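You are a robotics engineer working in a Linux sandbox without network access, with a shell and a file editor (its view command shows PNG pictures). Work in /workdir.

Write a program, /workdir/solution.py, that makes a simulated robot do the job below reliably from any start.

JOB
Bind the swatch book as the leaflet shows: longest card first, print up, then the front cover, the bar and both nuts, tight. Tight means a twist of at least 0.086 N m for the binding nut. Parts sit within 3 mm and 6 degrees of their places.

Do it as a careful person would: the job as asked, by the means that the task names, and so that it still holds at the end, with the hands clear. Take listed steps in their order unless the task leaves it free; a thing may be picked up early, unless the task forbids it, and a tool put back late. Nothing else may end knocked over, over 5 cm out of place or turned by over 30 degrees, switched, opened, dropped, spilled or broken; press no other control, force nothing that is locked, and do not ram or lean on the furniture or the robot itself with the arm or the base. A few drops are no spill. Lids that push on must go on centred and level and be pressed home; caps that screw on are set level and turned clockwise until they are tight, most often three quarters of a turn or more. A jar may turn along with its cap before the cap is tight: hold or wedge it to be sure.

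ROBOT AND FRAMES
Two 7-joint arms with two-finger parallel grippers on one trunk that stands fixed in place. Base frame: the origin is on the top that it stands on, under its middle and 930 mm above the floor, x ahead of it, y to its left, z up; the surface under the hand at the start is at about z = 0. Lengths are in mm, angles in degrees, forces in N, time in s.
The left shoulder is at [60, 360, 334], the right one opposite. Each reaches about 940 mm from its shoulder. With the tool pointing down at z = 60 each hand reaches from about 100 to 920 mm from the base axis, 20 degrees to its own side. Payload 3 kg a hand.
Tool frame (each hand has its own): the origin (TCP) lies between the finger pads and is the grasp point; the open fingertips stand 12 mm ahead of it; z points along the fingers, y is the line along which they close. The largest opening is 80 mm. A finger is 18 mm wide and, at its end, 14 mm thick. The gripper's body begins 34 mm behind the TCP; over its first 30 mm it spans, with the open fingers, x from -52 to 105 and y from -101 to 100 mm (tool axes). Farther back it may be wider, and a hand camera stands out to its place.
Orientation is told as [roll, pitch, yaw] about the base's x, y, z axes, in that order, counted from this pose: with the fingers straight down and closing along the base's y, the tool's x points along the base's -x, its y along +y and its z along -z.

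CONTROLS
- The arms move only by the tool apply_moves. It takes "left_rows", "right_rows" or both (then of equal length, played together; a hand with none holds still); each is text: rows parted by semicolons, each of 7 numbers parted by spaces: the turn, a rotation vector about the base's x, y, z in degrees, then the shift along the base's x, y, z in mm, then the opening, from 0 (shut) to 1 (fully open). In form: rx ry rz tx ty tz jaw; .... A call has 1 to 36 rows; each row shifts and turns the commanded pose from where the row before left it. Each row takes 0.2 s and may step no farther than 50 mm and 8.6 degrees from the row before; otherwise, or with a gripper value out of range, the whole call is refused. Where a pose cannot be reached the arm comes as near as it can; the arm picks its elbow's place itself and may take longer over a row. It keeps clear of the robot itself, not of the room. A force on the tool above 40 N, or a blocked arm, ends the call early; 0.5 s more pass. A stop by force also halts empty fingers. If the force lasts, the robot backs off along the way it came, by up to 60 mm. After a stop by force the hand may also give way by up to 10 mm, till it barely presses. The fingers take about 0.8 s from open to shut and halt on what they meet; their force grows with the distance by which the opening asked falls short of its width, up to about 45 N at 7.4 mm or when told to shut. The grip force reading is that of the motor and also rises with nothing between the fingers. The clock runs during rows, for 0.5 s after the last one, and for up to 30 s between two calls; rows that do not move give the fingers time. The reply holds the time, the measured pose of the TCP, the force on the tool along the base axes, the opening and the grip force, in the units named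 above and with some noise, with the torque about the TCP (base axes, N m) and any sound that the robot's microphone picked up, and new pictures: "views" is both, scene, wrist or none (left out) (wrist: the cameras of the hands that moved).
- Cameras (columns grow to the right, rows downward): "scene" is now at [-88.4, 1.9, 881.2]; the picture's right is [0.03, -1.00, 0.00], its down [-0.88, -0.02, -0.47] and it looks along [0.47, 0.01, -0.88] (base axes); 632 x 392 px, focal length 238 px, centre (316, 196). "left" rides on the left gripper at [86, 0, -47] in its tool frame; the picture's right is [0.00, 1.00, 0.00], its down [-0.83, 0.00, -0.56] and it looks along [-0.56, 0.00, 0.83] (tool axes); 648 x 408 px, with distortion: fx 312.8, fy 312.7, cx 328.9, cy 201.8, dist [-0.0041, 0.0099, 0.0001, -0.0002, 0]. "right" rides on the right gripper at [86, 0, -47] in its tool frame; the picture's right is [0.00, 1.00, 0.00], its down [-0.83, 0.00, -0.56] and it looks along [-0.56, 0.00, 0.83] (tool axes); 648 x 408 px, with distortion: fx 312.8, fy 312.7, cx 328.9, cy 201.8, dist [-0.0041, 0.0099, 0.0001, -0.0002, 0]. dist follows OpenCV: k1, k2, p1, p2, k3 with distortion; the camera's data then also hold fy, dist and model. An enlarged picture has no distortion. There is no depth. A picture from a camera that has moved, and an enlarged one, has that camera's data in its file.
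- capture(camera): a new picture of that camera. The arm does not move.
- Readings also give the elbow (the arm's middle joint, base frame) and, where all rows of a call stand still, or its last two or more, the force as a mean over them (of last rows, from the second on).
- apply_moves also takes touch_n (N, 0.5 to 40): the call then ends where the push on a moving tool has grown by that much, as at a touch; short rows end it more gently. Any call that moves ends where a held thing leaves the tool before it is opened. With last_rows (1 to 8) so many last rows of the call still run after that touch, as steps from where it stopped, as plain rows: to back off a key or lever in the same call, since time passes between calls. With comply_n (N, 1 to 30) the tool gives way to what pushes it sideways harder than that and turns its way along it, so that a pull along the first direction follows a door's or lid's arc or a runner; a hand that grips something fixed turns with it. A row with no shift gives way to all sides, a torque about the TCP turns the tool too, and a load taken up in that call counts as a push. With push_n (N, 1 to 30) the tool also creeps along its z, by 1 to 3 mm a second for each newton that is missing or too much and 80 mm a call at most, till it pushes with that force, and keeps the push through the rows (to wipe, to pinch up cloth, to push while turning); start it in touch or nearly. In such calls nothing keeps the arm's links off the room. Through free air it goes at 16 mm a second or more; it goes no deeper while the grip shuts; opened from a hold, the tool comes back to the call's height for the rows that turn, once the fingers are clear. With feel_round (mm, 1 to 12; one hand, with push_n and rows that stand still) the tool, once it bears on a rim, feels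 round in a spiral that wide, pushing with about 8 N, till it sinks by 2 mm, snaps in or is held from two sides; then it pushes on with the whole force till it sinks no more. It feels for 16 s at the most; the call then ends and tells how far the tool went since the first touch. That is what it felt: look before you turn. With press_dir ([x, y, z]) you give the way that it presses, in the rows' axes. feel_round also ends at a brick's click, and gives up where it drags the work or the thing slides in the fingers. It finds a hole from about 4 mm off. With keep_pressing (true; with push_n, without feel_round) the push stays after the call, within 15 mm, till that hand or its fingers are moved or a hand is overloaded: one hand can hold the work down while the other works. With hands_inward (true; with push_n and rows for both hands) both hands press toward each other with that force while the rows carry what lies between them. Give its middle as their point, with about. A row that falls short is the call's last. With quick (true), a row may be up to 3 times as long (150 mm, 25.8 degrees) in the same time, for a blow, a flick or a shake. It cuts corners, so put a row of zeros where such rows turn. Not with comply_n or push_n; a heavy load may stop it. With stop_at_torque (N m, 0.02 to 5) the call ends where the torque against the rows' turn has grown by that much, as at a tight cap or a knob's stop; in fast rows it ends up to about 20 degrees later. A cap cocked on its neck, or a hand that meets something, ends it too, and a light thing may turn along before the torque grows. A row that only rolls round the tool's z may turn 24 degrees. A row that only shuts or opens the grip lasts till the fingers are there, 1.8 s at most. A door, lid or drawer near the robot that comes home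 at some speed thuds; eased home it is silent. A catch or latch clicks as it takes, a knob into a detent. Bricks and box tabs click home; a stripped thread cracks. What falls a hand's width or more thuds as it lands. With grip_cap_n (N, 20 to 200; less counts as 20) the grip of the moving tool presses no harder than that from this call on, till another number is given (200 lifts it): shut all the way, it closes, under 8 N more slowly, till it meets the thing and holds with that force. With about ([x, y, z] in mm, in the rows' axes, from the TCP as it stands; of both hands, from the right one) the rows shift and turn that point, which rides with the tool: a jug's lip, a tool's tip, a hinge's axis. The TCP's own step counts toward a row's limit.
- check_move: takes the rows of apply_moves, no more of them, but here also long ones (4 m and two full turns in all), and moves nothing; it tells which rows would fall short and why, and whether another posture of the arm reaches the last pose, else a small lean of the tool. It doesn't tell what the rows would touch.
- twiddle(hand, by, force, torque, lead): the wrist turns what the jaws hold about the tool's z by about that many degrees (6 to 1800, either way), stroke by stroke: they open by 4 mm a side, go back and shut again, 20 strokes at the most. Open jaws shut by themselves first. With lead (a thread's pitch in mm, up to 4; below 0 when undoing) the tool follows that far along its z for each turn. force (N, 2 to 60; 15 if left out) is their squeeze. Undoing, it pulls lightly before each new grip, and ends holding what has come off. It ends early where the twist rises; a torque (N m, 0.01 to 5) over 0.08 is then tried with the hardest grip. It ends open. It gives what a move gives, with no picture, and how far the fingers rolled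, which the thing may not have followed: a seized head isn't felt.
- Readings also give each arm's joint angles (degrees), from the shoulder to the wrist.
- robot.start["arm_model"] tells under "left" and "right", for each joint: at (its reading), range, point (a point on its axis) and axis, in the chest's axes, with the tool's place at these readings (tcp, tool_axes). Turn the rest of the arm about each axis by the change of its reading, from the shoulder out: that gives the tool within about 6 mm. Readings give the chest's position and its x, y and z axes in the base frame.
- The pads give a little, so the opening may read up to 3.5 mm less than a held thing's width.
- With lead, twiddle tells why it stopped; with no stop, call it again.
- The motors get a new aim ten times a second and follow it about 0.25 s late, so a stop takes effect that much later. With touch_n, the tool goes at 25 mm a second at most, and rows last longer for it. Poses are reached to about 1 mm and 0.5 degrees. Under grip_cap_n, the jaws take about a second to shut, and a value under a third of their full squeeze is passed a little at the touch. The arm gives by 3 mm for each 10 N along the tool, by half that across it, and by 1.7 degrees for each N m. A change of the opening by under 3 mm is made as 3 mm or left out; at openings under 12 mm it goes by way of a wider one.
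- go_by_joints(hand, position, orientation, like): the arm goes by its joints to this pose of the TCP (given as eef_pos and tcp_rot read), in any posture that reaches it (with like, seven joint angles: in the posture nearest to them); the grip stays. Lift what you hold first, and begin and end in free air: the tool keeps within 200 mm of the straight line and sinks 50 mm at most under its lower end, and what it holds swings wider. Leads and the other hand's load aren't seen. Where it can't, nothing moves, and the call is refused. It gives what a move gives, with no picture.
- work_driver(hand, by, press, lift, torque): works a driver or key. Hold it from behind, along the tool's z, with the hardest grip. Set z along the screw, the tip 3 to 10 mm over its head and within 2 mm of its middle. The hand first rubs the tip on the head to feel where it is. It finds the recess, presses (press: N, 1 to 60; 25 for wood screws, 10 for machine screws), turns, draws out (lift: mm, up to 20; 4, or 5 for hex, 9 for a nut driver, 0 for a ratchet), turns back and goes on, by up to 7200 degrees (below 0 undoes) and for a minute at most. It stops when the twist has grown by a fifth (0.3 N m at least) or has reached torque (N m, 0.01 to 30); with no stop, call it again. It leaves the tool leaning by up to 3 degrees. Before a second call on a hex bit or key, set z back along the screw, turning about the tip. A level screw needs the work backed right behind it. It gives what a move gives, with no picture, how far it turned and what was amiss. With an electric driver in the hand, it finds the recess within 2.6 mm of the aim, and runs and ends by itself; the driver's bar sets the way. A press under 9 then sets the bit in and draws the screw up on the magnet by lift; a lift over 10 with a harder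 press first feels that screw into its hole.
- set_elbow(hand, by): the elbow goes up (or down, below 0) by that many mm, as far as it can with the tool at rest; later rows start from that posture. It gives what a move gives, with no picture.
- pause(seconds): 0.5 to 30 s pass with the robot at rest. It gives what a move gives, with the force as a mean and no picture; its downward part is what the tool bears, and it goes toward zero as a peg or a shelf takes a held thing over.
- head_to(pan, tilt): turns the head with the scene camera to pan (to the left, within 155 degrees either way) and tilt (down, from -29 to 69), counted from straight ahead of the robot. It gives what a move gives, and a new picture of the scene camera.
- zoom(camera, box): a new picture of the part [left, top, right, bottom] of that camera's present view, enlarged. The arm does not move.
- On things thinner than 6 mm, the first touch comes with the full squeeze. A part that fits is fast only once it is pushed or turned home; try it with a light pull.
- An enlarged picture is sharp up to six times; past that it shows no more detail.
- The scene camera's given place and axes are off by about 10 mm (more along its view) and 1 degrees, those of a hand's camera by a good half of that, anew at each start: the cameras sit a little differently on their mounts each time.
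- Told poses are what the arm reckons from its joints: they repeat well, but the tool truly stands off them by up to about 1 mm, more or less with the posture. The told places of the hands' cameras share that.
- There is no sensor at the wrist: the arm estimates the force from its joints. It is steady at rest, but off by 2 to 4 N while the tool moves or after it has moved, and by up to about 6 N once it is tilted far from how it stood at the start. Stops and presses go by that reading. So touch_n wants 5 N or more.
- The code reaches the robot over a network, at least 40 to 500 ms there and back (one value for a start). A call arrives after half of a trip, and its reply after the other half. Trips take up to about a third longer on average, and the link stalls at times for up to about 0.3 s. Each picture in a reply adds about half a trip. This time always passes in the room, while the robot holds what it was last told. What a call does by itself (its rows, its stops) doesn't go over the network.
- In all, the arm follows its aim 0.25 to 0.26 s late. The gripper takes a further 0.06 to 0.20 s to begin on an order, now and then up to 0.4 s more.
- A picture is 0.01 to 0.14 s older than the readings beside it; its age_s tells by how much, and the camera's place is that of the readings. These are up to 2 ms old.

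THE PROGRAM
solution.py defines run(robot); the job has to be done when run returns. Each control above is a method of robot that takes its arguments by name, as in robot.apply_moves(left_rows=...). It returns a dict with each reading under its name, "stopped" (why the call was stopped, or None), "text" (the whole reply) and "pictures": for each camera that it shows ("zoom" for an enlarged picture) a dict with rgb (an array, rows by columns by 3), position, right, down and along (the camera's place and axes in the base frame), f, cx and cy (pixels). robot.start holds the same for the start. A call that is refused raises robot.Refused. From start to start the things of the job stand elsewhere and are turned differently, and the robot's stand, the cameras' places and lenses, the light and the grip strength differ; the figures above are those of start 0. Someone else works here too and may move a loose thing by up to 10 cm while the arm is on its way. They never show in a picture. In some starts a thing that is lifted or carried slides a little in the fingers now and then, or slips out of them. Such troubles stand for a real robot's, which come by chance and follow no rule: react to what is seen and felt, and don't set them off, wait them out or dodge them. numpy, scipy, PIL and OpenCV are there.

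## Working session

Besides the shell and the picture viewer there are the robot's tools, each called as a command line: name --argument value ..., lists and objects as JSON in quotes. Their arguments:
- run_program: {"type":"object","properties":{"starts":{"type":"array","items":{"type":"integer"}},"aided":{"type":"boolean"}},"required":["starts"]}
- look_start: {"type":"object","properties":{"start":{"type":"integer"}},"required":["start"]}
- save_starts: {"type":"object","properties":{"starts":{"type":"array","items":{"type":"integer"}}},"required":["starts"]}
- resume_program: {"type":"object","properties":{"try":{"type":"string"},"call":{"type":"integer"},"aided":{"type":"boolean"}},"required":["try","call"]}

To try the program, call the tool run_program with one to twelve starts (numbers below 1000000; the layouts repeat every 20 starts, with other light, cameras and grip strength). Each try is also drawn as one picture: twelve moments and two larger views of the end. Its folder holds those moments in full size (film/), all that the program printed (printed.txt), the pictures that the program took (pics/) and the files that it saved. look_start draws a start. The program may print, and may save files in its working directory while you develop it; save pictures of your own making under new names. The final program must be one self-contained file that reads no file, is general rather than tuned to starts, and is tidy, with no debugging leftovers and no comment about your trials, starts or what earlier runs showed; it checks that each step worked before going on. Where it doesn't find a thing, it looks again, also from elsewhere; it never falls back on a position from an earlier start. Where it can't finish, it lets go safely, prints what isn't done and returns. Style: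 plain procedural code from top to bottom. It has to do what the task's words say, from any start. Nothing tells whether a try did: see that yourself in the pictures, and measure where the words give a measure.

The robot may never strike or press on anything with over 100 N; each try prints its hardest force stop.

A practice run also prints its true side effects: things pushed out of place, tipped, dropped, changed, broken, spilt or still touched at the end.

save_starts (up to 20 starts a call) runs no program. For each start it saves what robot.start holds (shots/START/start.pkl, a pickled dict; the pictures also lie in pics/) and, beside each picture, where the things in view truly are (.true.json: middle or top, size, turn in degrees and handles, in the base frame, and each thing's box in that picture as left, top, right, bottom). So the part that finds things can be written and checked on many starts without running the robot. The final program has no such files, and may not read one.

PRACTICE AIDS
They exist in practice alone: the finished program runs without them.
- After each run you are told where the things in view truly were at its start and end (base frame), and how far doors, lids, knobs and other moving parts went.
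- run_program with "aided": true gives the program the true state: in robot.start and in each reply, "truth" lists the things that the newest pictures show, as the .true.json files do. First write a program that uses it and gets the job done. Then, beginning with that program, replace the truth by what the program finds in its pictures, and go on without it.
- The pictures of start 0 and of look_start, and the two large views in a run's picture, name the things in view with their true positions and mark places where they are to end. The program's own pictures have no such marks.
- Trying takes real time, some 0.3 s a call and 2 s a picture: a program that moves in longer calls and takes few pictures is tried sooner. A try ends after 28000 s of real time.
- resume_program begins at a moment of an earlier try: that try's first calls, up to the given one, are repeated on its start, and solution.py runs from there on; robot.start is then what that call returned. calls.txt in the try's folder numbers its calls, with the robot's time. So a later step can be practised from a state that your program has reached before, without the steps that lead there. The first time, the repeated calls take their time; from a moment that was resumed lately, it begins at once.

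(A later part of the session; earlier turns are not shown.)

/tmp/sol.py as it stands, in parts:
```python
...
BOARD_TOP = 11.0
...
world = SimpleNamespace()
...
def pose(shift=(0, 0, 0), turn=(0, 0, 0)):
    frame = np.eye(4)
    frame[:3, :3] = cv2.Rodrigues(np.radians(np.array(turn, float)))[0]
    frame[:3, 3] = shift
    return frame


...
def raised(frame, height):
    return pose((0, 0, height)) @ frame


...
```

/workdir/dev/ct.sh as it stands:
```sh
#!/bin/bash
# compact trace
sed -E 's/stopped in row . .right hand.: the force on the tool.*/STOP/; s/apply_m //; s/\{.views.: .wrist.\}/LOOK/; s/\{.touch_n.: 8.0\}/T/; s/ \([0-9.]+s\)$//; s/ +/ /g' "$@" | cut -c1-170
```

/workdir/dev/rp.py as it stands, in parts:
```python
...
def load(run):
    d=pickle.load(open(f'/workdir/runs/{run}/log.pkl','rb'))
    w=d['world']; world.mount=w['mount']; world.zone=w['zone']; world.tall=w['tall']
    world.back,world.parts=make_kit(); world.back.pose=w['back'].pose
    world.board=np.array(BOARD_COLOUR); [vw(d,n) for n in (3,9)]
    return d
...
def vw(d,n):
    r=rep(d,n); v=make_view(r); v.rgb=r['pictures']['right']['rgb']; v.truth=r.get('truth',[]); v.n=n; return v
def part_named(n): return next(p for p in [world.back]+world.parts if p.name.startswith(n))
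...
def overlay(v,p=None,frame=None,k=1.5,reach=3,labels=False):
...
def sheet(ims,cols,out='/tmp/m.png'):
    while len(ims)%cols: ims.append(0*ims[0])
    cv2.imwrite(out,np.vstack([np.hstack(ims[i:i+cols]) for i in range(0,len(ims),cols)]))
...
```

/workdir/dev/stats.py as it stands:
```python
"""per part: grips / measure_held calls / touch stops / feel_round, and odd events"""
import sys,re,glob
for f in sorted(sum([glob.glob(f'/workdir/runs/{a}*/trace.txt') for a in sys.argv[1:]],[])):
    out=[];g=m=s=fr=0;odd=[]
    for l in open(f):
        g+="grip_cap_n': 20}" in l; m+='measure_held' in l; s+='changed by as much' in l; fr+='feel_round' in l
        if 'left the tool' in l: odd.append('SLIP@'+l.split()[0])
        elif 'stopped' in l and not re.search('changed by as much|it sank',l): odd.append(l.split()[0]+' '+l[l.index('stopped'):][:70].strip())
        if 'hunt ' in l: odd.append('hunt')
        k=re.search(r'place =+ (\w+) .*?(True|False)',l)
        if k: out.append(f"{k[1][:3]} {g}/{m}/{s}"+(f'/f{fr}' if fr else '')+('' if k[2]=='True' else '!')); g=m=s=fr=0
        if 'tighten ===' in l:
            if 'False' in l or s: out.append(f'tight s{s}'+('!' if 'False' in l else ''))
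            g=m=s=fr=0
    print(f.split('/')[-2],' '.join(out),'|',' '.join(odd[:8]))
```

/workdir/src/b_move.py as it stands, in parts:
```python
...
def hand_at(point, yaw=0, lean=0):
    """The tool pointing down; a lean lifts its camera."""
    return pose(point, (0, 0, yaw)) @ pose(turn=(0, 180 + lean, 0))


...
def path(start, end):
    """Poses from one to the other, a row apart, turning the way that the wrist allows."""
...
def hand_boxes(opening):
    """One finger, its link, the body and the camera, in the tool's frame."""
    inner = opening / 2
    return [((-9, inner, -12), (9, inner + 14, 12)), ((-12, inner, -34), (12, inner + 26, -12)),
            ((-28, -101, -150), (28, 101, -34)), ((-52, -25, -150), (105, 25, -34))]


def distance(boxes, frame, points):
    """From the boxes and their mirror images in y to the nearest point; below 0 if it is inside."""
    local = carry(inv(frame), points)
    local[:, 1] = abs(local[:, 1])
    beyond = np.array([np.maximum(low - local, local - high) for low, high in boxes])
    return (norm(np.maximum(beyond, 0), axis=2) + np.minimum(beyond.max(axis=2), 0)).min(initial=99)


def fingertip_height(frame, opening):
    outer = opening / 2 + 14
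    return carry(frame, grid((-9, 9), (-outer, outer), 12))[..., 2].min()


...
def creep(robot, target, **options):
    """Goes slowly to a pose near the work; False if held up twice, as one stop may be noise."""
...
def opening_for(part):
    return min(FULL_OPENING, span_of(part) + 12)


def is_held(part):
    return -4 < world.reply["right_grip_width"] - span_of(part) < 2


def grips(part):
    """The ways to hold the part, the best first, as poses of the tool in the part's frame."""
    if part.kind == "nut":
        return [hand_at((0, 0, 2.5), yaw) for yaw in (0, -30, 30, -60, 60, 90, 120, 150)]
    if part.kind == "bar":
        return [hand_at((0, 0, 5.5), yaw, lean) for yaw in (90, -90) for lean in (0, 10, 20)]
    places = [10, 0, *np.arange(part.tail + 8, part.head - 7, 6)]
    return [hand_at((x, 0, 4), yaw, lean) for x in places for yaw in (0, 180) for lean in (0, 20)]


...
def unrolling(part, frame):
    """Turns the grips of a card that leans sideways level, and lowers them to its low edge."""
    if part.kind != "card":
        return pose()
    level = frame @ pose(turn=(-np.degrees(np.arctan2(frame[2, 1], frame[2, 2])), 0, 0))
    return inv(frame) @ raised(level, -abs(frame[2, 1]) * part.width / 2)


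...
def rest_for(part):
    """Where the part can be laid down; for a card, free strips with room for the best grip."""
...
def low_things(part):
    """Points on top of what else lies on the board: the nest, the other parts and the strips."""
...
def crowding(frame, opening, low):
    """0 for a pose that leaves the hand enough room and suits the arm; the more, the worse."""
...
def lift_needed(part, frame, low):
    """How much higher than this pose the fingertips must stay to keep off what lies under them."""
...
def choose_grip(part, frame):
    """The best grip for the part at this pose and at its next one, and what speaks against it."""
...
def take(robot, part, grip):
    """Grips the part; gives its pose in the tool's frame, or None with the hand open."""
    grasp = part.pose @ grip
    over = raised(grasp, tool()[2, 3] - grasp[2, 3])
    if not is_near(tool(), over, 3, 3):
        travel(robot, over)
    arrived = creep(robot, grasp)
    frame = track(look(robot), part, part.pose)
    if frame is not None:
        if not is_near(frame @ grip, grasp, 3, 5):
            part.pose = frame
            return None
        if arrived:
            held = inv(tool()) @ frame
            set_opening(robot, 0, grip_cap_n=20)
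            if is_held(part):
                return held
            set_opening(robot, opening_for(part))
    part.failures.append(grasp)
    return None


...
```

run_program --starts '[132,136,133]' --aided true

```text
start 132: the program ran to its end; ended at 180 s after 91 calls; force stops 0; side effects: none; picture: runs/026_start132/film.png
truly, at the start (base frame, mm): back cover middle [325.0, -95.0, 34.0], turned -90.0 degrees; red sample card middle [435.0, -207.0, 21.0], turned -90.0 degrees; blue sample card middle [310.0, 95.0, 21.0], turned -90.0 degrees; green sample card middle [305.0, -285.0, 21.0], turned -90.0 degrees; white sample card middle [450.0, 17.0, 21.0], turned -90.0 degrees; purple sample card middle [295.0, 17.0, 21.0], turned -90.0 degrees; orange sample card middle [460.0, -285.0, 21.0], turned -90.0 degrees; yellow sample card middle [465.0, 95.0, 21.0], turned -90.0 degrees; front cover middle [280.0, -207.0, 21.0], turned -90.0 degrees; binding bar middle [450.0, -95.0, 15.0], turned 0.0 degrees; binding nut middle [505.0, -67.0, 17.0], turned -90.0 degrees; binding nut middle [505.0, -123.0, 17.0], turned -90.0 degrees; sponge middle [510.0, -410.0, 16.0]; outsize tag pack middle [390.0, -400.0, 18.0], turned 174.0 degrees; swatch book leaflet middle [680.0, -124.0, 133.0], turned -93.0 degrees; gram scale middle [360.0, -550.0, 9.0], turned -90.0 degrees
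truly, at the end (base frame, mm): back cover middle [325.0, -95.0, 34.0], turned -90.0 degrees; red sample card middle [330.0, -95.0, 17.0], turned -90.0 degrees; blue sample card middle [314.0, 78.0, 20.0], turned -89.0 degrees; green sample card middle [305.0, -285.0, 21.0], turned -90.0 degrees; white sample card middle [450.0, 17.0, 21.0], turned -90.0 degrees; purple sample card middle [294.0, 17.0, 21.0], turned -90.0 degrees; orange sample card middle [460.0, -285.0, 21.0], turned -90.0 degrees; yellow sample card middle [465.0, 95.0, 21.0], turned -90.0 degrees; front cover middle [280.0, -207.0, 21.0], turned -90.0 degrees; binding bar middle [450.0, -95.0, 15.0], turned 0.0 degrees; binding nut middle [505.0, -67.0, 17.0], turned -90.0 degrees; binding nut middle [505.0, -123.0, 17.0], turned -90.0 degrees; beige work board middle [375.0, -95.0, 10.0], turned -90.0 degrees; printed sheet middle [555.0, 439.0, 118.0], its own corners [[750.0, 245.0, 118.0], [659.0, 693.0, 118.0], [360.0, 632.0, 118.0], [451.0, 184.0, 118.0]], 100% lying open; printed sheet middle [555.0, 435.0, 118.0], its own corners [[748.0, 240.0, 118.0], [661.0, 689.0, 118.0], [362.0, 631.0, 118.0], [449.0, 182.0, 118.0]], 100% lying open; printed sheet middle [555.0, 432.0, 117.0], its own corners [[750.0, 238.0, 117.0], [659.0, 686.0, 117.0], [360.0, 626.0, 117.0], [451.0, 178.0, 117.0]], 100% lying open
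Not done: blue card, green card, white card, purple card, orange card, yellow card, front cover, bar, outer nut, inner nut
calls 91 time 179.6

start 136: the program ran to its end; ended at 638 s after 365 calls; force stops 1, the hardest at 40 N; side effects: none; picture: runs/026_start136/film.png
truly, at the start (base frame, mm): back cover middle [325.0, -45.0, 34.0], turned -90.0 degrees; red sample card middle [435.0, -157.0, 21.0], turned -90.0 degrees; blue sample card middle [310.0, 145.0, 21.0], turned -90.0 degrees; green sample card middle [305.0, -235.0, 21.0], turned -90.0 degrees; white sample card middle [450.0, 67.0, 21.0], turned -90.0 degrees; purple sample card middle [295.0, 67.0, 21.0], turned -90.0 degrees; orange sample card middle [460.0, -235.0, 21.0], turned -90.0 degrees; yellow sample card middle [465.0, 145.0, 21.0], turned -90.0 degrees; front cover middle [280.0, -157.0, 21.0], turned -90.0 degrees; binding bar middle [450.0, -45.0, 15.0], turned 0.0 degrees; binding nut middle [524.0, -20.0, 17.0], turned -90.0 degrees; binding nut middle [505.0, -73.0, 17.0], turned -90.0 degrees; sponge middle [510.0, -360.0, 16.0]; outsize tag pack middle [390.0, -350.0, 18.0], turned 174.0 degrees; swatch book leaflet middle [672.0, -55.0, 133.0], turned -90.0 degrees; job card middle [670.0, -370.0, 0.0], its own corners [[708.0, -433.0, 0.0], [708.0, -306.0, 0.0], [632.0, -306.0, 0.0], [632.0, -433.0, 0.0]], 100% lying open
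truly, at the end (base frame, mm): back cover middle [325.0, -45.0, 34.0], turned -90.0 degrees; red sample card middle [330.0, -45.0, 16.0], turned -90.0 degrees; blue sample card middle [335.0, -45.0, 19.0], turned -90.0 degrees; green sample card middle [340.0, -45.0, 22.0], turned -90.0 degrees; white sample card middle [344.0, -45.0, 25.0], turned -90.0 degrees; purple sample card middle [350.0, -45.0, 28.0], turned -90.0 degrees; orange sample card middle [355.0, -45.0, 31.0], turned -90.0 degrees; yellow sample card middle [360.0, -45.0, 34.0], turned -90.0 degrees; front cover middle [365.0, -45.0, 37.0], turned -90.0 degrees; binding bar middle [372.0, -45.0, 42.0], turned -90.0 degrees; binding nut middle [524.0, -20.0, 17.0], turned -90.0 degrees; binding nut middle [505.0, -73.0, 17.0], turned -90.0 degrees; beige work board middle [375.0, -45.0, 10.0], turned -90.0 degrees; printed sheet middle [555.0, 489.0, 118.0], its own corners [[750.0, 295.0, 118.0], [659.0, 743.0, 118.0], [360.0, 682.0, 118.0], [451.0, 235.0, 118.0]], 100% lying open; printed sheet middle [555.0, 486.0, 118.0], its own corners [[748.0, 291.0, 118.0], [661.0, 739.0, 118.0], [361.0, 681.0, 118.0], [449.0, 232.0, 118.0]], 100% lying open; printed sheet middle [555.0, 482.0, 117.0], its own corners [[750.0, 288.0, 117.0], [659.0, 736.0, 117.0], [360.0, 676.0, 117.0], [451.0, 228.0, 117.0]], 100% lying open
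Not done: outer nut, inner nut
calls 365 time 637.6

start 133: the program ran to its end; ended at 608 s after 334 calls; force stops 0; side effects: none; picture: runs/026_start133/film.png
truly, at the start (base frame, mm): back cover middle [325.0, 5.0, 34.0], turned -90.0 degrees; red sample card middle [435.0, -107.0, 21.0], turned -90.0 degrees; blue sample card middle [310.0, 195.0, 21.0], turned -90.0 degrees; green sample card middle [305.0, -185.0, 21.0], turned -90.0 degrees; white sample card middle [450.0, 117.0, 21.0], turned -90.0 degrees; purple sample card middle [295.0, 117.0, 21.0], turned -90.0 degrees; orange sample card middle [460.0, -185.0, 21.0], turned -90.0 degrees; yellow sample card middle [465.0, 195.0, 21.0], turned -90.0 degrees; front cover middle [280.0, -107.0, 21.0], turned -90.0 degrees; binding bar middle [450.0, 5.0, 15.0], turned 0.0 degrees; binding nut middle [505.0, 33.0, 17.0], turned -90.0 degrees; binding nut middle [494.0, -35.0, 17.0], turned 170.0 degrees; printed sheet middle [555.0, 509.0, 113.0], its own corners [[750.0, 316.0, 113.0], [658.0, 764.0, 113.0], [359.0, 702.0, 113.0], [452.0, 255.0, 113.0]], 100% lying open; printed sheet middle [555.0, 513.0, 114.0], its own corners [[749.0, 318.0, 114.0], [660.0, 766.0, 114.0], [361.0, 707.0, 114.0], [450.0, 259.0, 114.0]], 100% lying open; printed sheet middle [555.0, 516.0, 115.0], its own corners [[750.0, 322.0, 115.0], [659.0, 770.0, 114.0], [360.0, 710.0, 114.0], [451.0, 262.0, 114.0]], 100% lying open; printed sheet bundle middle [555.0, 509.0, 102.0], turned 102.0 degrees
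truly, at the end (base frame, mm): back cover middle [325.0, 5.0, 34.0], turned -90.0 degrees; red sample card middle [329.0, 5.0, 16.0], turned -91.0 degrees; blue sample card middle [335.0, 5.0, 19.0], turned -90.0 degrees; green sample card middle [339.0, 5.0, 22.0], turned -90.0 degrees; white sample card middle [345.0, 5.0, 25.0], turned -90.0 degrees; purple sample card middle [350.0, 5.0, 28.0], turned -90.0 degrees; orange sample card middle [355.0, 5.0, 31.0], turned -90.0 degrees; yellow sample card middle [360.0, 5.0, 34.0], turned -90.0 degrees; front cover middle [364.0, 5.0, 37.0], turned -90.0 degrees; binding bar middle [371.0, 5.0, 42.0], turned 90.0 degrees; binding nut middle [505.0, 33.0, 17.0], turned -90.0 degrees; binding nut middle [494.0, -35.0, 17.0], turned 170.0 degrees; beige work board middle [375.0, 5.0, 10.0], turned -90.0 degrees; printed sheet middle [555.0, 539.0, 118.0], its own corners [[750.0, 345.0, 118.0], [659.0, 793.0, 118.0], [360.0, 732.0, 118.0], [451.0, 285.0, 118.0]], 100% lying open; printed sheet middle [555.0, 536.0, 118.0], its own corners [[748.0, 341.0, 118.0], [661.0, 789.0, 118.0], [361.0, 731.0, 118.0], [449.0, 282.0, 118.0]], 100% lying open; printed sheet middle [555.0, 532.0, 117.0], its own corners [[750.0, 338.0, 117.0], [659.0, 786.0, 117.0], [360.0, 726.0, 117.0], [451.0, 278.0, 117.0]], 100% lying open
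Not done: outer nut, inner nut
calls 334 time 607.5
```

```bash
cd /workdir; sed -n '/DROPPED blue/,$p' runs/026_start132/trace.txt | dev/ct.sh | head -80; python3 dev/stats.py 026; grep DROPPED runs/026_start13[36]/trace.txt
```

```text
DROPPED blue card 30 T[314.0, 78.0, 20.0] -89.0 17
#63 119.0 1 LOOK [361.4, 66.3, 75.1] [-0.2, 0.2, 0.4] F [-0.9, 0.0, -1.3] w 0.0 
 measure_held None
#64 120.7 1 [361.5, 66.2, 75.0] [-0.2, 0.2, 0.4] F [-0.9, 0.0, -1.1] w 59.8 
#65 122.4 5 [314.3, 65.6, 150.3] [0.0, 14.9, -0.1] F [1.9, -0.4, 1.3] w 59.8 
#66 123.3 1 LOOK [314.3, 65.5, 150.0] [0.0, 15.0, -0.1] F [1.9, -0.2, 1.2] w 59.8 
 hunt blue card [314.8 77.3 21.6] [19.9 -0.1 1.6] T[314.0, 78.0, 20.0] -89.0 17
 lay_down LAID blue card [314.8 77.3 21.6] [19.9 -0.1 1.6]
 choose_grip [16. 0.6 1.7] [-19.9 0. 0. ] cost 11.04
#67 127.8 5 [367.3, 79.4, 88.2] [-0.1, -0.2, 1.5] F [1.8, -1.1, -0.3] w 59.8 
#68 128.7 1 LOOK [367.1, 79.0, 88.2] [-0.1, -0.2, 1.5] F [1.1, -1.3, -0.7] w 59.8 
 track blue card [314.4 77.3 22.3] [17.3 -0.3 1.5] T[314.0, 78.0, 20.0] -89.0 17
 choose_grip [16. 0.9 2.7] [-18.3 19.1 -6.2] cost 6.71
#69 131.5 3 [367.8, 79.0, 88.1] [0.1, 19.5, 1.6] F [1.1, -0.2, -0.8] w 59.8 
#70 134.9 2 T [367.8, 77.9, 29.4] [0.3, 20.0, 1.6] F [1.2, -1.8, 0.3] w 59.8 STOP
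#71 136.1 1 T [367.9, 79.4, 29.6] [0.2, 20.1, 1.6] F [0.8, -0.8, 1.0] w 59.8 STOP
#72 137.1 1 LOOK [367.6, 78.4, 29.6] [0.1, 20.0, 1.5] F [1.2, -0.4, 0.9] w 59.8 
 track blue card [314.6 77.4 21.9] [17.4 -0.3 1.5] T[314.0, 78.0, 20.0] -89.0 17
 choose_grip [16. 0.9 2.7] [-18.3 19.1 -6.2] cost 7.71
#73 140.1 4 [367.3, 78.5, 89.5] [-0.1, 19.4, 1.5] F [1.0, -0.6, -0.8] w 59.8 
#74 141.0 1 LOOK [367.3, 78.5, 89.4] [-0.1, 19.4, 1.5] F [1.0, -0.7, -0.7] w 59.8 
 track blue card [314.7 77.2 22.2] [17.3 -0.3 1.5] T[314.0, 78.0, 20.0] -89.0 17
 choose_grip [16. 0.9 2.7] [-18.3 19.1 -6.2] cost 7.74
#75 146.0 2 T [368.1, 79.1, 29.1] [0.4, 19.9, 1.6] F [0.9, -0.5, 0.3] w 59.8 STOP
#76 147.2 1 T [368.2, 79.4, 29.1] [0.2, 20.0, 1.5] F [0.8, -1.3, 1.0] w 59.8 STOP
#77 148.2 1 LOOK [367.5, 78.6, 29.7] [0.2, 20.0, 1.4] F [0.1, -0.8, 2.7] w 59.8 
 track blue card [314.7 77.4 21.9] [17.4 -0.3 1.4] T[314.0, 78.0, 20.0] -89.0 17
 choose_grip [16. 0.9 2.7] [-17.3 0. 0. ] cost 8.08
#78 151.5 6 [368.0, 78.7, 89.5] [-0.4, -0.3, 1.4] F [-0.4, -1.0, -1.7] w 59.8 
#79 152.4 1 LOOK [367.9, 78.5, 89.2] [-0.4, -0.2, 1.4] F [-0.3, -1.0, -1.4] w 59.8 
 track blue card [314.3 77.4 22.2] [17.3 -0.3 1.5] T[314.0, 78.0, 20.0] -89.0 17
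 choose_grip [16. 0.9 2.7] [-18.3 19.1 -6.2] cost 8.80
#80 155.2 3 [367.1, 79.7, 89.3] [0.3, 19.4, 1.8] F [-1.1, 1.4, 1.7] w 59.8 
#81 158.7 2 T [368.0, 78.1, 29.7] [-0.2, 19.8, 1.6] F [0.2, 0.6, -0.1] w 59.8 STOP
#82 159.9 1 T [367.9, 78.6, 29.7] [0.0, 19.7, 1.7] F [0.7, -1.4, 2.0] w 59.8 STOP
#83 160.8 1 LOOK [367.2, 78.7, 30.1] [0.0, 19.7, 1.6] F [0.7, -1.3, 0.8] w 59.8 
 track blue card [314.7 77.4 22. ] [17.3 -0.3 1.4] T[314.0, 78.0, 20.0] -89.0 17
 choose_grip [16. 0.9 2.7] [-17.3 -0. 0. ] cost 9.03
#84 164.2 6 [367.0, 78.8, 89.5] [0.1, 0.0, 1.3] F [1.2, 0.1, -0.6] w 59.8 
#85 165.2 1 LOOK [367.2, 78.6, 89.4] [0.1, 0.1, 1.3] F [1.2, 0.3, -0.6] w 59.8 
 track blue card [314.2 77.5 22.3] [17.3 -0.3 1.5] T[314.0, 78.0, 20.0] -89.0 17
 choose_grip [16. 0.9 2.7] [-17.3 0. 0. ] cost 8.94
#86 170.0 2 T [368.0, 78.4, 31.9] [0.0, -0.3, 1.3] F [-0.3, -0.5, 1.7] w 59.8 STOP
#87 171.2 1 T [367.9, 78.8, 31.9] [0.1, -0.4, 1.3] F [0.0, -2.8, 0.6] w 59.8 STOP
#88 172.1 1 LOOK [367.9, 78.8, 31.9] [0.1, -0.4, 1.3] F [-0.2, -2.5, 0.2] w 59.8 
 track blue card [314.9 77.2 21.8] [17.4 -0.4 1.5] T[314.0, 78.0, 20.0] -89.0 17
 choose_grip [16. 0.9 2.7] [-18.4 19.1 -6.2] cost 9.76
#89 175.6 6 [366.8, 78.6, 89.8] [0.1, 19.8, 1.9] F [-0.3, -0.1, -0.1] w 59.8 
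#90 176.5 1 LOOK [366.9, 78.7, 89.7] [0.0, 19.8, 1.8] F [-0.7, 0.1, -0.2] w 59.8 
 track blue card [314.8 77.5 22.3] [17.3 -0.3 1.5] T[314.0, 78.0, 20.0] -89.0 17
 choose_grip [16. 0.9 2.7] [-18.3 19.1 -6.2] cost 9.63
 place =========== blue card False book [372.4 -94.9 15. ] [0. 0. 0.3]
#91 179.6 5 [367.3, 78.3, 250.8] [-0.2, 19.5, 1.6] F [-0.5, 0.1, -0.8] w 59.8 
026_start132 red 2/4/0 blu 1/1/8! | hunt hunt
026_start133 red 2/4/0 blu 2/4/2 gre 2/4/0 whi 3/5/2 pur 3/5/2 ora 4/6/2 yel 3/5/0 fro 2/4/1 bar 2/4/0 | hunt hunt hunt hunt hunt hunt SLIP@#168 hunt
026_start136 red 3/5/2 blu 3/5/0 gre 3/5/0 whi 3/5/0 pur 2/4/0 ora 2/4/0 yel 3/5/0 fro 4/8/3 bar 2/4/0 | hunt hunt hunt hunt hunt hunt hunt hunt
runs/026_start133/trace.txt:DROPPED red card 30 T[420.0, -92.0, 21.0] -90.0 0
runs/026_start133/trace.txt:DROPPED blue card 0 T[310.0, 197.0, 21.0] -88.0 0
runs/026_start133/trace.txt:DROPPED green card 0 T[305.0, -185.0, 21.0] -90.0 0
runs/026_start133/trace.txt:DROPPED white card 60 T[424.0, 87.0, 18.0] -90.0 12
runs/026_start133/trace.txt:DROPPED purple card 15 T[299.0, 109.0, 21.0] -90.0 0
runs/026_start133/trace.txt:DROPPED orange card 60 T[445.0, -155.0, 18.0] -90.0 12
runs/026_start133/trace.txt:DROPPED yellow card 30 T[461.0, 195.0, 21.0] -91.0 0
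runs/026_start133/trace.txt:DROPPED front cover 15 T[286.0, -99.0, 21.0] -90.0 0
runs/026_start133/trace.txt:DROPPED bar 0 T[450.0, 6.0, 15.0] 0.0 0
runs/026_start136/trace.txt:DROPPED red card 60 T[412.0, -131.0, 18.0] -90.0 14
runs/026_start136/trace.txt:DROPPED blue card 15 T[311.0, 135.0, 21.0] -90.0 0
runs/026_start136/trace.txt:DROPPED green card 0 T[305.0, -235.0, 21.0] -90.0 0
runs/026_start136/trace.txt:DROPPED white card 60 T[419.0, 35.0, 19.0] -90.0 6
runs/026_start136/trace.txt:DROPPED purple card 0 T[295.0, 67.0, 21.0] -90.0 0
runs/026_start136/trace.txt:DROPPED orange card 30 T[452.0, -219.0, 21.0] -90.0 0
runs/026_start136/trace.txt:DROPPED yellow card 0 T[465.0, 145.0, 21.0] -90.0 0
runs/026_start136/trace.txt:DROPPED front cover 30 T[294.0, -138.0, 20.0] -90.0 17
runs/026_start136/trace.txt:DROPPED bar 60 T[454.0, -45.0, 15.0] -170.0 180
```

```bash
cd /workdir; cat dev/rp.py; ls runs/026_start132/pics | tail -12; grep -n "stopped" runs/026_start136/trace.txt | grep -v "changed by as much" | cut -c1-260
```

```text
"""offline helpers on logged tries"""
import sys,pickle,time,os,re
os.system("cd /workdir; cat src/a_head.py src/b_move.py > /tmp/sol.py"); sys.path.insert(0,"/tmp")
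from sol import *
import sol
np.set_printoptions(precision=2,suppress=True,linewidth=200)
def load(run):
    d=pickle.load(open(f'/workdir/runs/{run}/log.pkl','rb'))
    w=d['world']; world.mount=w['mount']; world.zone=w['zone']; world.tall=w['tall']
    world.back,world.parts=make_kit(); world.back.pose=w['back'].pose
    world.board=np.array(BOARD_COLOUR); [vw(d,n) for n in (3,9)]
    return d
def rep(d,n):
    r=dict(d['log'][n-1][2]); pic=dict(r['pictures']['right']); pic['rgb']=cv2.imdecode(pic['rgb'],1); r['pictures']={'right':pic}; return r
def vw(d,n):
    r=rep(d,n); v=make_view(r); v.rgb=r['pictures']['right']['rgb']; v.truth=r.get('truth',[]); v.n=n; return v
def part_named(n): return next(p for p in [world.back]+world.parts if p.name.startswith(n))
def true_pose(v,p,near=None):
    n=p.name.replace(' card',' sample card')
    ts=[t for t in v.truth if t['name']==n or (p.kind in('nut','bar') and p.kind in t['name'])]
    if not ts: return None
    t=ts[0] if near is None else min(ts,key=lambda t:norm(np.array(t['centre'][:2])-near[:2]))
    return pose(np.array(t['centre'])+(0,0,p.thick/2),(0,0,0 if p.kind=='nut' else t['yaw']+90))@inv(middle_of(p))
PAL=np.uint8([(170,160,140),(60,55,50),(110,90,80),(200,150,90),(150,110,0),(130,140,170),(0,0,0),(255,0,0),(0,60,255),(0,200,0),(255,255,255),(160,0,220),(255,130,0),(255,255,0)])
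def overlay(v,p=None,frame=None,k=1.5,reach=3,labels=False):
    rgb=PAL[v.labels]*v.clear[...,None] if labels else v.rgb
    im=cv2.resize(np.ascontiguousarray(rgb[...,::-1]),None,fx=k,fy=k,interpolation=cv2.INTER_CUBIC)
    if frame is not None:
        t=trace_edges(v,p,frame,reach)
        for q in project(v,carry(frame,t.points)): cv2.circle(im,tuple(np.round((q+.5)*k-.5).astype(int)),1,(255,255,0),-1)
        for q in t.pixels: cv2.circle(im,tuple(np.round((q+.5)*k-.5).astype(int)),1,(0,0,255),-1)
    cv2.putText(im,f'#{v.n}',(3,18),0,.6,(0,255,255),2)
    return im
def sheet(ims,cols,out='/tmp/m.png'):
    while len(ims)%cols: ims.append(0*ims[0])
    cv2.imwrite(out,np.vstack([np.hstack(ims[i:i+cols]) for i in range(0,len(ims),cols)]))
def gap(one, other):
    step = inv(one) @ other
    return norm(step[:3, 3]), norm(turn_of(step))
099_right.json
099_right.png
101_right.json
101_right.png
106_right.json
106_right.png
109_right.json
109_right.png
112_right.json
112_right.png
115_right.json
115_right.png
476:#300 537.9 apply_m 2 {'touch_n': 8.0} [271.7, -158.3, 35.7] [18.0, 18.9, 6.3] F [0.3, -0.2, -2.8] w 45.9 stopped in row 2 (right hand): the force on the tool passed its limit at 40 N (the readings are from after the 
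```

```bash
cd /workdir; export OMP_NUM_THREADS=1; cat > /tmp/v.py <<'E'
import sys; sys.path.insert(0,'/workdir/dev')
from rp import *
d=load('026_start132')
sheet([overlay(vw(d,n),k=1.3) for n in (66,85,88,72)],2)
E
python3 /tmp/v.py; sed -n '/DROPPED front/,/place ====/p' runs/026_start136/trace.txt | dev/ct.sh | head -70
```

```text
DROPPED front cover 30 T[294.0, -138.0, 20.0] -90.0 17
#288 515.0 1 LOOK [315.0, -133.1, 75.3] [-0.2, 20.1, -0.4] F [-1.8, -1.7, -2.6] w 0.0 
 measure_held None
#289 516.6 1 [315.0, -133.1, 75.2] [-0.2, 20.1, -0.4] F [-1.9, -1.6, -2.7] w 60.2 
#290 518.0 4 [298.1, -133.3, 150.0] [0.0, 14.7, 0.4] F [0.1, -2.1, -1.7] w 60.2 
#291 518.8 1 LOOK [298.3, -133.3, 149.9] [0.0, 14.9, 0.4] F [0.2, -2.0, -1.6] w 60.2 
 hunt front cover [ 292.7 -137.3 21.6] [-20. -0.5 0.2] T[294.0, -138.0, 20.0] -90.0 17
 lay_down LAID front cover [ 292.7 -137.3 21.6] [-20. -0.5 0.2]
 choose_grip [-14.1 -0.6 1.7] [21.1 18.8 7.1] cost 4.38
#292 522.4 4 [285.3, -137.0, 87.8] [0.0, 19.6, -0.1] F [0.5, 0.2, -1.4] w 60.2 
#293 523.2 1 LOOK [285.1, -137.6, 87.4] [0.0, 19.5, -0.1] F [0.2, -0.4, -1.3] w 60.2 
 track front cover [ 292.8 -137.1 21.6] [-19.9 -0.6 -0. ] T[294.0, -138.0, 20.0] -90.0 17
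 choose_grip [-14.1 -0.6 1.7] [21.1 18.8 7.1] cost 4.35
#294 527.9 2 T [285.6, -137.3, 25.3] [0.0, 19.5, -0.1] F [-2.2, -1.1, -0.2] w 60.2 STOP
#295 528.7 1 LOOK [285.5, -137.4, 25.3] [0.0, 19.5, -0.1] F [-2.3, -0.8, -0.2] w 60.2 
 track front cover [ 293.5 -137.8 20.8] [-17.1 -0. 0.1] T[294.0, -138.0, 20.0] -90.0 17
#296 530.5 1 {'grip_cap_n': 20} [285.8, -136.6, 25.5] [0.0, 19.5, -0.1] F [-2.5, -0.7, -1.0] w 45.9 
#297 533.2 2 T [285.3, -137.1, 74.8] [0.0, 19.5, -0.1] F [-1.4, -0.5, -2.5] w 45.9 
#298 534.5 3 [272.2, -157.4, 75.9] [17.8, 18.4, 5.8] F [0.2, 0.3, -3.2] w 45.9 
#299 535.3 1 LOOK [272.3, -157.5, 76.0] [17.9, 18.4, 5.8] F [0.2, -0.1, -3.0] w 45.9 
 measure_held [-15.1 -1.7 4.3] [18. 18.7 6.2]
#300 537.9 2 T [271.7, -158.3, 35.7] [18.0, 18.9, 6.3] F [0.3, -0.2, -2.8] w 45.9 STOP
#301 538.9 1 T [271.8, -158.3, 35.7] [17.9, 18.9, 6.3] F [0.9, -1.2, -1.4] w 45.9 STOP
#302 539.9 1 [272.3, -156.4, 37.5] [17.9, 18.8, 6.4] F [1.0, 5.3, 3.3] w 58.9 
#303 541.9 7 [280.1, -156.7, 147.9] [-0.2, 15.0, -0.5] F [0.0, -1.1, -0.8] w 59.7 
#304 542.8 1 LOOK [280.0, -156.8, 147.9] [0.0, 15.0, -0.4] F [0.2, -1.0, -0.8] w 59.7 
 hunt front cover [ 279.3 -155. 22.3] [-0. -0. -0.] T[280.0, -155.0, 21.0] -90.0 0
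 lay_down LAID front cover [ 279.3 -155. 22.3] [-0. -0. -0.]
 choose_grip [10. -0. 4.] [ 0. 20. 0.] cost 0.03
#305 546.4 4 [296.1, -154.9, 90.8] [-0.1, 20.2, 0.1] F [0.7, -1.3, -1.7] w 59.7 
#306 547.2 1 LOOK [296.1, -154.9, 90.8] [-0.1, 20.1, 0.1] F [0.4, -0.7, -1.6] w 59.7 
 track front cover [ 279.3 -155.1 22.5] [-0. -0.1 0. ] T[280.0, -155.0, 21.0] -90.0 0
 choose_grip [10. -0. 4.] [ 0. 20. 0.] cost 0.03
#307 551.6 2 T [296.1, -155.2, 26.4] [-0.1, 20.2, 0.1] F [-0.7, -0.4, -0.5] w 59.7 
#308 552.4 1 LOOK [296.0, -155.1, 26.5] [-0.1, 20.1, 0.1] F [-1.1, -0.3, -0.6] w 59.7 
 track front cover [ 279.3 -154.9 22. ] [-0. -0.1 0. ] T[280.0, -155.0, 21.0] -90.0 0
#309 554.2 1 {'grip_cap_n': 20} [296.1, -155.2, 26.5] [-0.1, 20.1, 0.1] F [-0.8, -0.5, -0.5] w 47.5 
#310 556.8 2 T [295.9, -155.2, 74.7] [-0.1, 20.1, 0.1] F [-1.3, -0.6, -3.3] w 47.5 
#311 558.2 4 [381.0, -44.8, 76.0] [-0.1, 20.1, 0.1] F [-2.2, -1.9, -1.2] w 47.5 
#312 559.0 1 LOOK [380.9, -45.0, 76.1] [-0.1, 20.1, 0.1] F [-2.4, -1.9, -1.4] w 47.5 
 measure_held [9.4 0.2 4.5] [-0.1 20.2 0.2]
#313 560.4 1 T [380.9, -45.3, 58.6] [-0.1, 20.1, 0.1] F [-0.8, -1.5, -1.0] w 47.5 
#314 561.2 1 LOOK [380.8, -45.2, 58.8] [-0.1, 20.1, 0.1] F [-0.6, -1.4, -1.2] w 47.5 
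 measure_held [9.1 0.2 4.5] [-0.1 20.2 0.2]
#315 562.6 1 T [380.2, -44.6, 52.8] [-0.1, 20.1, 0.6] F [-0.4, 0.3, -0.3] w 47.5 STOP
#316 563.4 1 LOOK [380.2, -44.6, 52.8] [-0.1, 20.1, 0.6] F [-0.4, 0.0, -0.1] w 47.5 
 measure_held [9.1 0.2 4.5] [-0.1 20.2 0.2]
#317 564.5 1 [380.2, -44.6, 52.7] [-0.1, 20.2, 0.6] F [-0.7, -0.1, -0.6] w 60.5 
 choose_grip [10. -0. 9.] [ 0. -0. -0.] cost 0.41
#318 567.4 6 [380.8, -45.1, 112.2] [0.5, -0.1, 0.0] F [-0.9, -1.0, -2.1] w 60.5 
#319 568.2 1 LOOK [380.7, -45.2, 111.8] [0.5, 0.0, 0.1] F [-1.0, -1.2, -2.2] w 60.5 
 track front cover [367. -44.9 47.7] [-0.8 3.4 -0.1] T[364.0, -45.0, 47.0] -90.0 0
 choose_grip [10. -0. 3.7] [ 0.8 -0. -0. ] cost 0.00
#320 569.2 1 [384.7, -44.0, 111.6] [-0.3, 3.3, 0.1] F [-0.4, -0.4, -2.4] w 60.5 
#321 572.2 2 T [383.4, -45.2, 50.3] [0.1, 3.4, -0.4] F [0.7, -0.6, -1.7] w 60.5 
#322 573.0 1 LOOK [383.7, -45.4, 50.2] [0.1, 3.4, -0.4] F [0.7, -0.7, -1.6] w 60.5 
 track front cover [364.2 -45.1 48.3] [-0. 0.1 0.4] T[364.0, -45.0, 47.0] -90.0 0
 choose_grip [10. -0. 4.] [0. 0. 0.] cost 0.00
#323 574.6 4 [381.4, -45.0, 116.9] [0.1, 0.2, 0.6] F [-0.4, -0.7, -2.4] w 60.5 
#324 575.5 1 LOOK [381.6, -45.0, 116.9] [0.1, 0.3, 0.6] F [-0.6, -0.5, -2.4] w 60.5 
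 track front cover [364.6 -45. 48.4] [-0. 0.1 0.4] T[364.0, -45.0, 47.0] -90.0 0
 choose_grip [10. -0. 4.] [ 0. -0. 0.] cost 0.00
#325 578.9 2 T [381.4, -45.3, 52.2] [-0.4, 0.3, 0.1] F [-1.3, -0.1, -1.8] w 60.5 
#326 579.7 1 LOOK [381.4, -45.4, 52.3] [-0.4, 0.3, 0.1] F [-1.1, -0.2, -1.6] w 60.5 
 track front cover [364.2 -45.1 48.5] [-0. 0.1 0.4] T[364.0, -45.0, 47.0] -90.0 0
#327 581.4 1 {'grip_cap_n': 20} [381.4, -45.4, 52.2] [-0.4, 0.3, 0.1] F [-1.3, 0.0, -1.7] w 47.5 
#328 582.9 1 T [381.3, -45.2, 74.5] [-0.4, 0.3, 0.1] F [-1.7, 0.6, -2.9] w 47.5 
#329 583.7 1 [381.5, -45.2, 75.4] [-0.4, 0.3, 0.1] F [-1.7, 1.0, -2.9] w 47.5 
#330 584.5 1 LOOK [381.5, -45.2, 75.4] [-0.4, 0.3, 0.1] F [-1.8, 0.9, -2.9] w 47.5 
 measure_held [10.6 0.2 3.6] [-0.4 0.4 -0.1]
```

View /tmp/m.png

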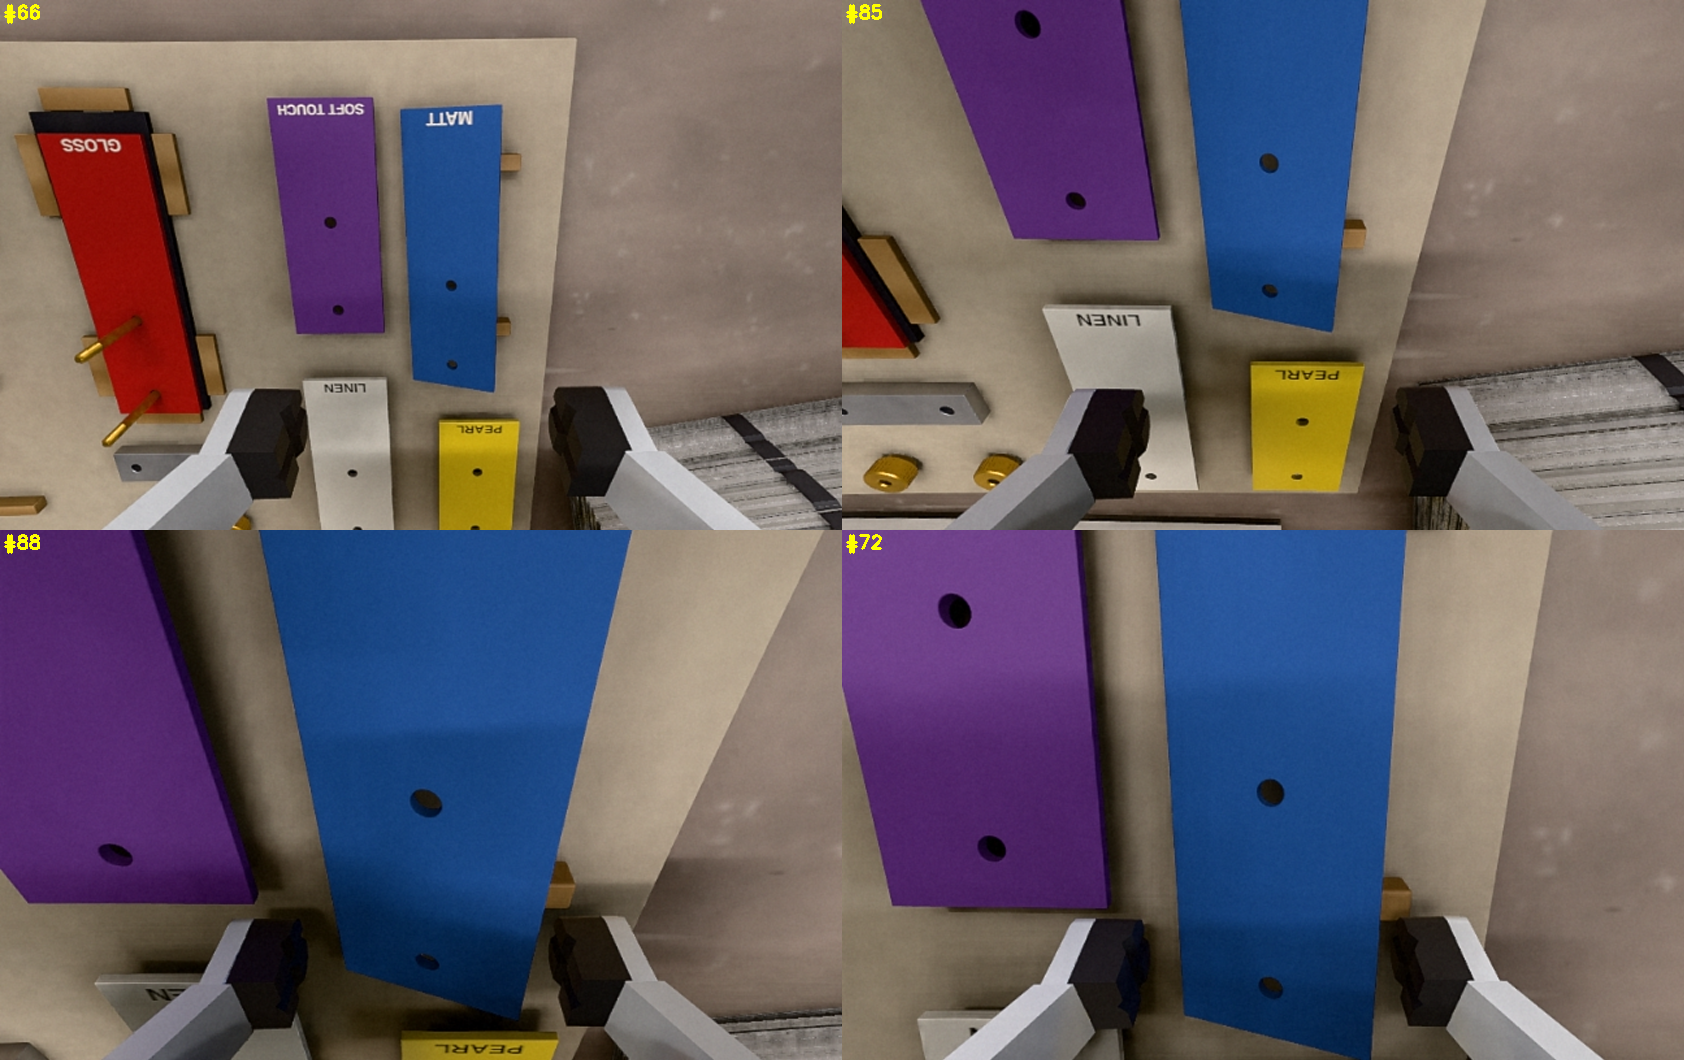

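```bash
cd /workdir; export OMP_NUM_THREADS=1; cat > /tmp/v.py <<'E'
import sys; sys.path.insert(0,'/workdir/dev')
from rp import *
d=pickle.load(open('/workdir/runs/026_start132/log.pkl','rb'))
world.__dict__.update(d['world'])
p=part_named('blue'); p.failures=[]
frame=p.pose; low=low_things(p); opening=opening_for(p); level=unrolling(p,frame); rest=rest_for(p)
print(frame[:3,3], part_named('purple').pose[:3,3], part_named('white').pose[:3,3], p.home[:3,3])
for x in np.arange(10,32,2):
  for yaw,lean in ((0,0),(0,20),(180,0)):
    way=hand_at((x,0,4),yaw,lean)
    lift=lift_needed(p,frame@level@way,low); grip=level@raised(way,min(lift,6))
    f=frame@grip; boxes=hand_boxes(opening)
    print(x,yaw,lean,'lift %.1f'%lift,'crowd %.2f %.2f'%(crowding(f,opening,low),crowding(rest@grip,opening,low)),'tall %.0f'%distance(boxes,f,world.tall),'low %.1f'%distance(boxes[1:],f,low), f[:3,3])
E
python3 /tmp/v.py
```

```text
[351.75  78.42  22.49] [316.84  16.8   22.  ] [476.57  17.84  22.  ] [309.54  94.7   22.  ]
10 0 0 lift 15.1 crowd 0.00 0.00 tall 52 low 15.3 [361.7   78.67  25.39]
10 0 20 lift 12.2 crowd 0.00 3.95 tall 18 low 12.3 [361.7   78.67  25.39]
10 180 0 lift 15.1 crowd 0.00 10.30 tall 44 low 15.3 [361.7   78.67  25.39]
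12 0 0 lift 15.1 crowd 0.00 0.00 tall 50 low 15.4 [363.7   78.72  25.4 ]
12 0 20 lift 11.6 crowd 0.00 3.03 tall 17 low 11.4 [363.7   78.72  25.4 ]
12 180 0 lift 15.1 crowd 0.00 10.82 tall 44 low 15.4 [363.7   78.72  25.4 ]
14 0 0 lift 12.1 crowd 0.00 0.00 tall 48 low 15.4 [365.7   78.77  25.41]
14 0 20 lift 9.9 crowd 0.21 2.12 tall 15 low 10.9 [365.7   78.77  25.41]
14 180 0 lift 12.1 crowd 0.00 11.29 tall 44 low 15.4 [365.7   78.77  25.41]
16 0 0 lift 12.1 crowd 0.00 0.00 tall 46 low 15.5 [367.7   78.82  25.42]
16 0 20 lift 9.2 crowd 0.60 1.21 tall 14 low 10.7 [367.7   78.82  25.42]
16 180 0 lift 12.1 crowd 0.00 11.62 tall 44 low 15.5 [367.7   78.82  25.42]
18 0 0 lift 12.1 crowd 0.00 0.00 tall 45 low 15.6 [369.7   78.87  25.43]
18 0 20 lift 8.6 crowd 0.95 0.30 tall 12 low 10.8 [369.7   78.87  25.43]
18 180 0 lift 12.1 crowd 0.00 11.73 tall 44 low 15.6 [369.7   78.87  25.43]
20 0 0 lift 4.1 crowd 0.00 0.00 tall 43 low 13.6 [371.71  78.92  23.54]
20 0 20 lift 18.9 crowd 1.28 0.00 tall 11 low 10.7 [371.7   78.92  25.44]
20 180 0 lift 4.1 crowd 0.00 12.32 tall 43 low 13.6 [371.71  78.92  23.54]
22 0 0 lift 15.0 crowd 0.00 0.00 tall 41 low 15.5 [373.7   78.97  25.45]
22 0 20 lift 18.2 crowd 1.68 0.00 tall 9 low 10.7 [373.7   78.97  25.45]
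22 180 0 lift 15.0 crowd 0.00 12.60 tall 41 low 15.5 [373.7   78.97  25.45]
24 0 0 lift 15.0 crowd 0.00 0.00 tall 39 low 15.5 [375.69  79.03  25.46]
24 0 20 lift 18.6 crowd 2.15 0.00 tall 7 low 10.8 [375.69  79.03  25.46]
24 180 0 lift 15.0 crowd 0.00 13.17 tall 39 low 15.5 [375.69  79.03  25.46]
26 0 0 lift 15.0 crowd 0.00 0.00 tall 37 low 15.5 [377.69  79.08  25.47]
26 0 20 lift 18.9 crowd 2.62 0.00 tall 6 low 10.7 [377.69  79.08  25.47]
26 180 0 lift 15.0 crowd 0.00 13.73 tall 37 low 15.5 [377.69  79.08  25.47]
28 0 0 lift 15.0 crowd 0.00 0.00 tall 36 low 15.5 [379.69  79.13  25.48]
28 0 20 lift 18.2 crowd 3.09 0.00 tall 4 low 10.7 [379.69  79.13  25.48]
28 180 0 lift 15.0 crowd 0.00 14.30 tall 36 low 15.5 [379.69  79.13  25.48]
30 0 0 lift 15.0 crowd 0.00 0.00 tall 34 low 15.5 [381.69  79.18  25.49]
30 0 20 lift 18.6 crowd 3.56 0.00 tall 2 low 10.8 [381.69  79.18  25.49]
30 180 0 lift 15.0 crowd 0.00 14.60 tall 34 low 15.5 [381.69  79.18  25.49]
```

```bash
cd /workdir; export OMP_NUM_THREADS=1; ls -t dev | head -8; cat dev/t_plan.py; ls -t /tmp/*.py | head; rm -rf /tmp/src_026; cp -r src /tmp/src_026
```

```text
liftdrops.py
nutdrops.py
t_track.py
t_margin2.py
t_bar2.py
t_bar.py
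t_margin.py
wrap.py
"""offline: grips chosen through a whole job, on logged maps"""
import sys; sys.path.insert(0,'/workdir/dev')
from rp import *
HOME={'red':(435,-112),'blue':(310,190),'green':(305,-190),'white':(450,112),'purple':(295,112),'orange':(460,-190),'yellow':(465,190),'front':(280,-112)}
def setup(run):
    d=load(run); x0,y0=(world.back.pose@middle_of(world.back))[:2,3]
    for p in world.parts:
        n=p.name.split()[0]
        if n in HOME:
            p.home=pose((HOME[n][0]+x0-325,HOME[n][1]+y0,22)); p.pose=p.home@inv(middle_of(p))
        elif n=='bar': p.pose=pose((x0+125,y0,19),(0,0,90))
        else: p.pose=pose((x0+180,y0+(28 if n=='outer' else -28),23))
    return x0,y0
def desc(g):
    e=Rotation.from_matrix((g@pose(turn=(0,180,0)))[:3,:3]).as_euler('xyz',degrees=True)
    return f'{g[0,3]:.0f},{g[2,3]:.1f},l{e[1]:.0f},y{e[2]:.0f}'
if __name__=='__main__':
  for run in sys.argv[1:]:
    x0,y0=setup(run); out=[]
    for p in world.parts:
        t=time.time(); g,c=choose_grip(p,p.pose); s=f'{p.name[:3]} {desc(g)} c{c:.2f}'
        if not is_between_holes(g):
            p.pose=rest_for(p); g,c=choose_grip(p,p.pose); s+=f' ->{np.round((p.pose@middle_of(p))[:2,3]-(0,y0))} {desc(g)} c{c:.2f}'
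        p.pose=seat_of(p); p.done=True; out.append(s)
    print(run,round(y0),' | '.join(out))
  print(time.time()-t)
/tmp/sol.py
/tmp/v.py
/tmp/new_b.py
/tmp/a.py
/tmp/b.py
/tmp/t.py
/tmp/r.py
/tmp/exp.py
/tmp/t5.py
/tmp/t4.py
```

```bash
cd /workdir; export OMP_NUM_THREADS=1; sed -i 's/is_between_holes/is_steady/' dev/t_plan.py
R="$(ls runs | grep -E '^(023|022|021|020)_' | tr '\n' ' ')"; python3 dev/t_plan.py $R > /tmp/before.txt 2>&1
python3 - <<'E'
p='/workdir/src/b_move.py'; s=open(p).read()
s=s.replace("np.arange(part.tail + 8, part.head - 7, 6)","np.arange(part.tail + 8, part.head - 7, 3)")
old='''    if is_held(part):
        creep(robot, raised(rest, 0.5) @ inv(held))
    set_opening'''
new='''    if is_held(part):
        grasp = rest @ inv(held)
        spare = fingertip_height(grasp, opening_for(part)) - BOARD_TOP - 0.5
        creep(robot, raised(grasp, max(0.5, -spare)))
    set_opening'''
assert old in s; s=s.replace(old,new); open(p,'w').write(s)
E
python3 dev/t_plan.py $R > /tmp/after.txt 2>&1; diff /tmp/before.txt /tmp/after.txt | cut -c1-420; echo; wc -l /tmp/after.txt; head -3 /tmp/after.txt | cut -c1-420
cat >> /tmp/v.py <<'E'
t=time.time(); g,c=choose_grip(p,frame); print('chosen',g[:3,3],c,time.time()-t)
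E
python3 /tmp/v.py | tail -1
```

```text
11 /tmp/after.txt
020_start62 5 red 10,4.0,l-0,y0 c0.00 | blu 10,4.0,l-0,y0 c0.00 | gre 10,4.0,l-0,y0 c0.00 | whi 10,4.0,l-0,y0 c0.00 | pur 10,4.0,l-0,y0 c0.00 | ora 10,4.0,l-0,y0 c0.00 | yel -54,4.0,l20,y180 c2.45 ->[450. 112.] 10,4.0,l-0,y0 c0.00 | fro 10,4.0,l-0,y0 c0.00 | bar 0,5.9,l10,y-90 c0.10 | out 0,2.5,l-0,y0 c0.00 | inn 0,2.5,l-0,y30 c0.05
Traceback (most recent call last):
  File "/workdir/dev/t_plan.py", line 19, in <module>
chosen [18.96  0.29  0.92] 1.2793500626740721 3.9938955307006836
```

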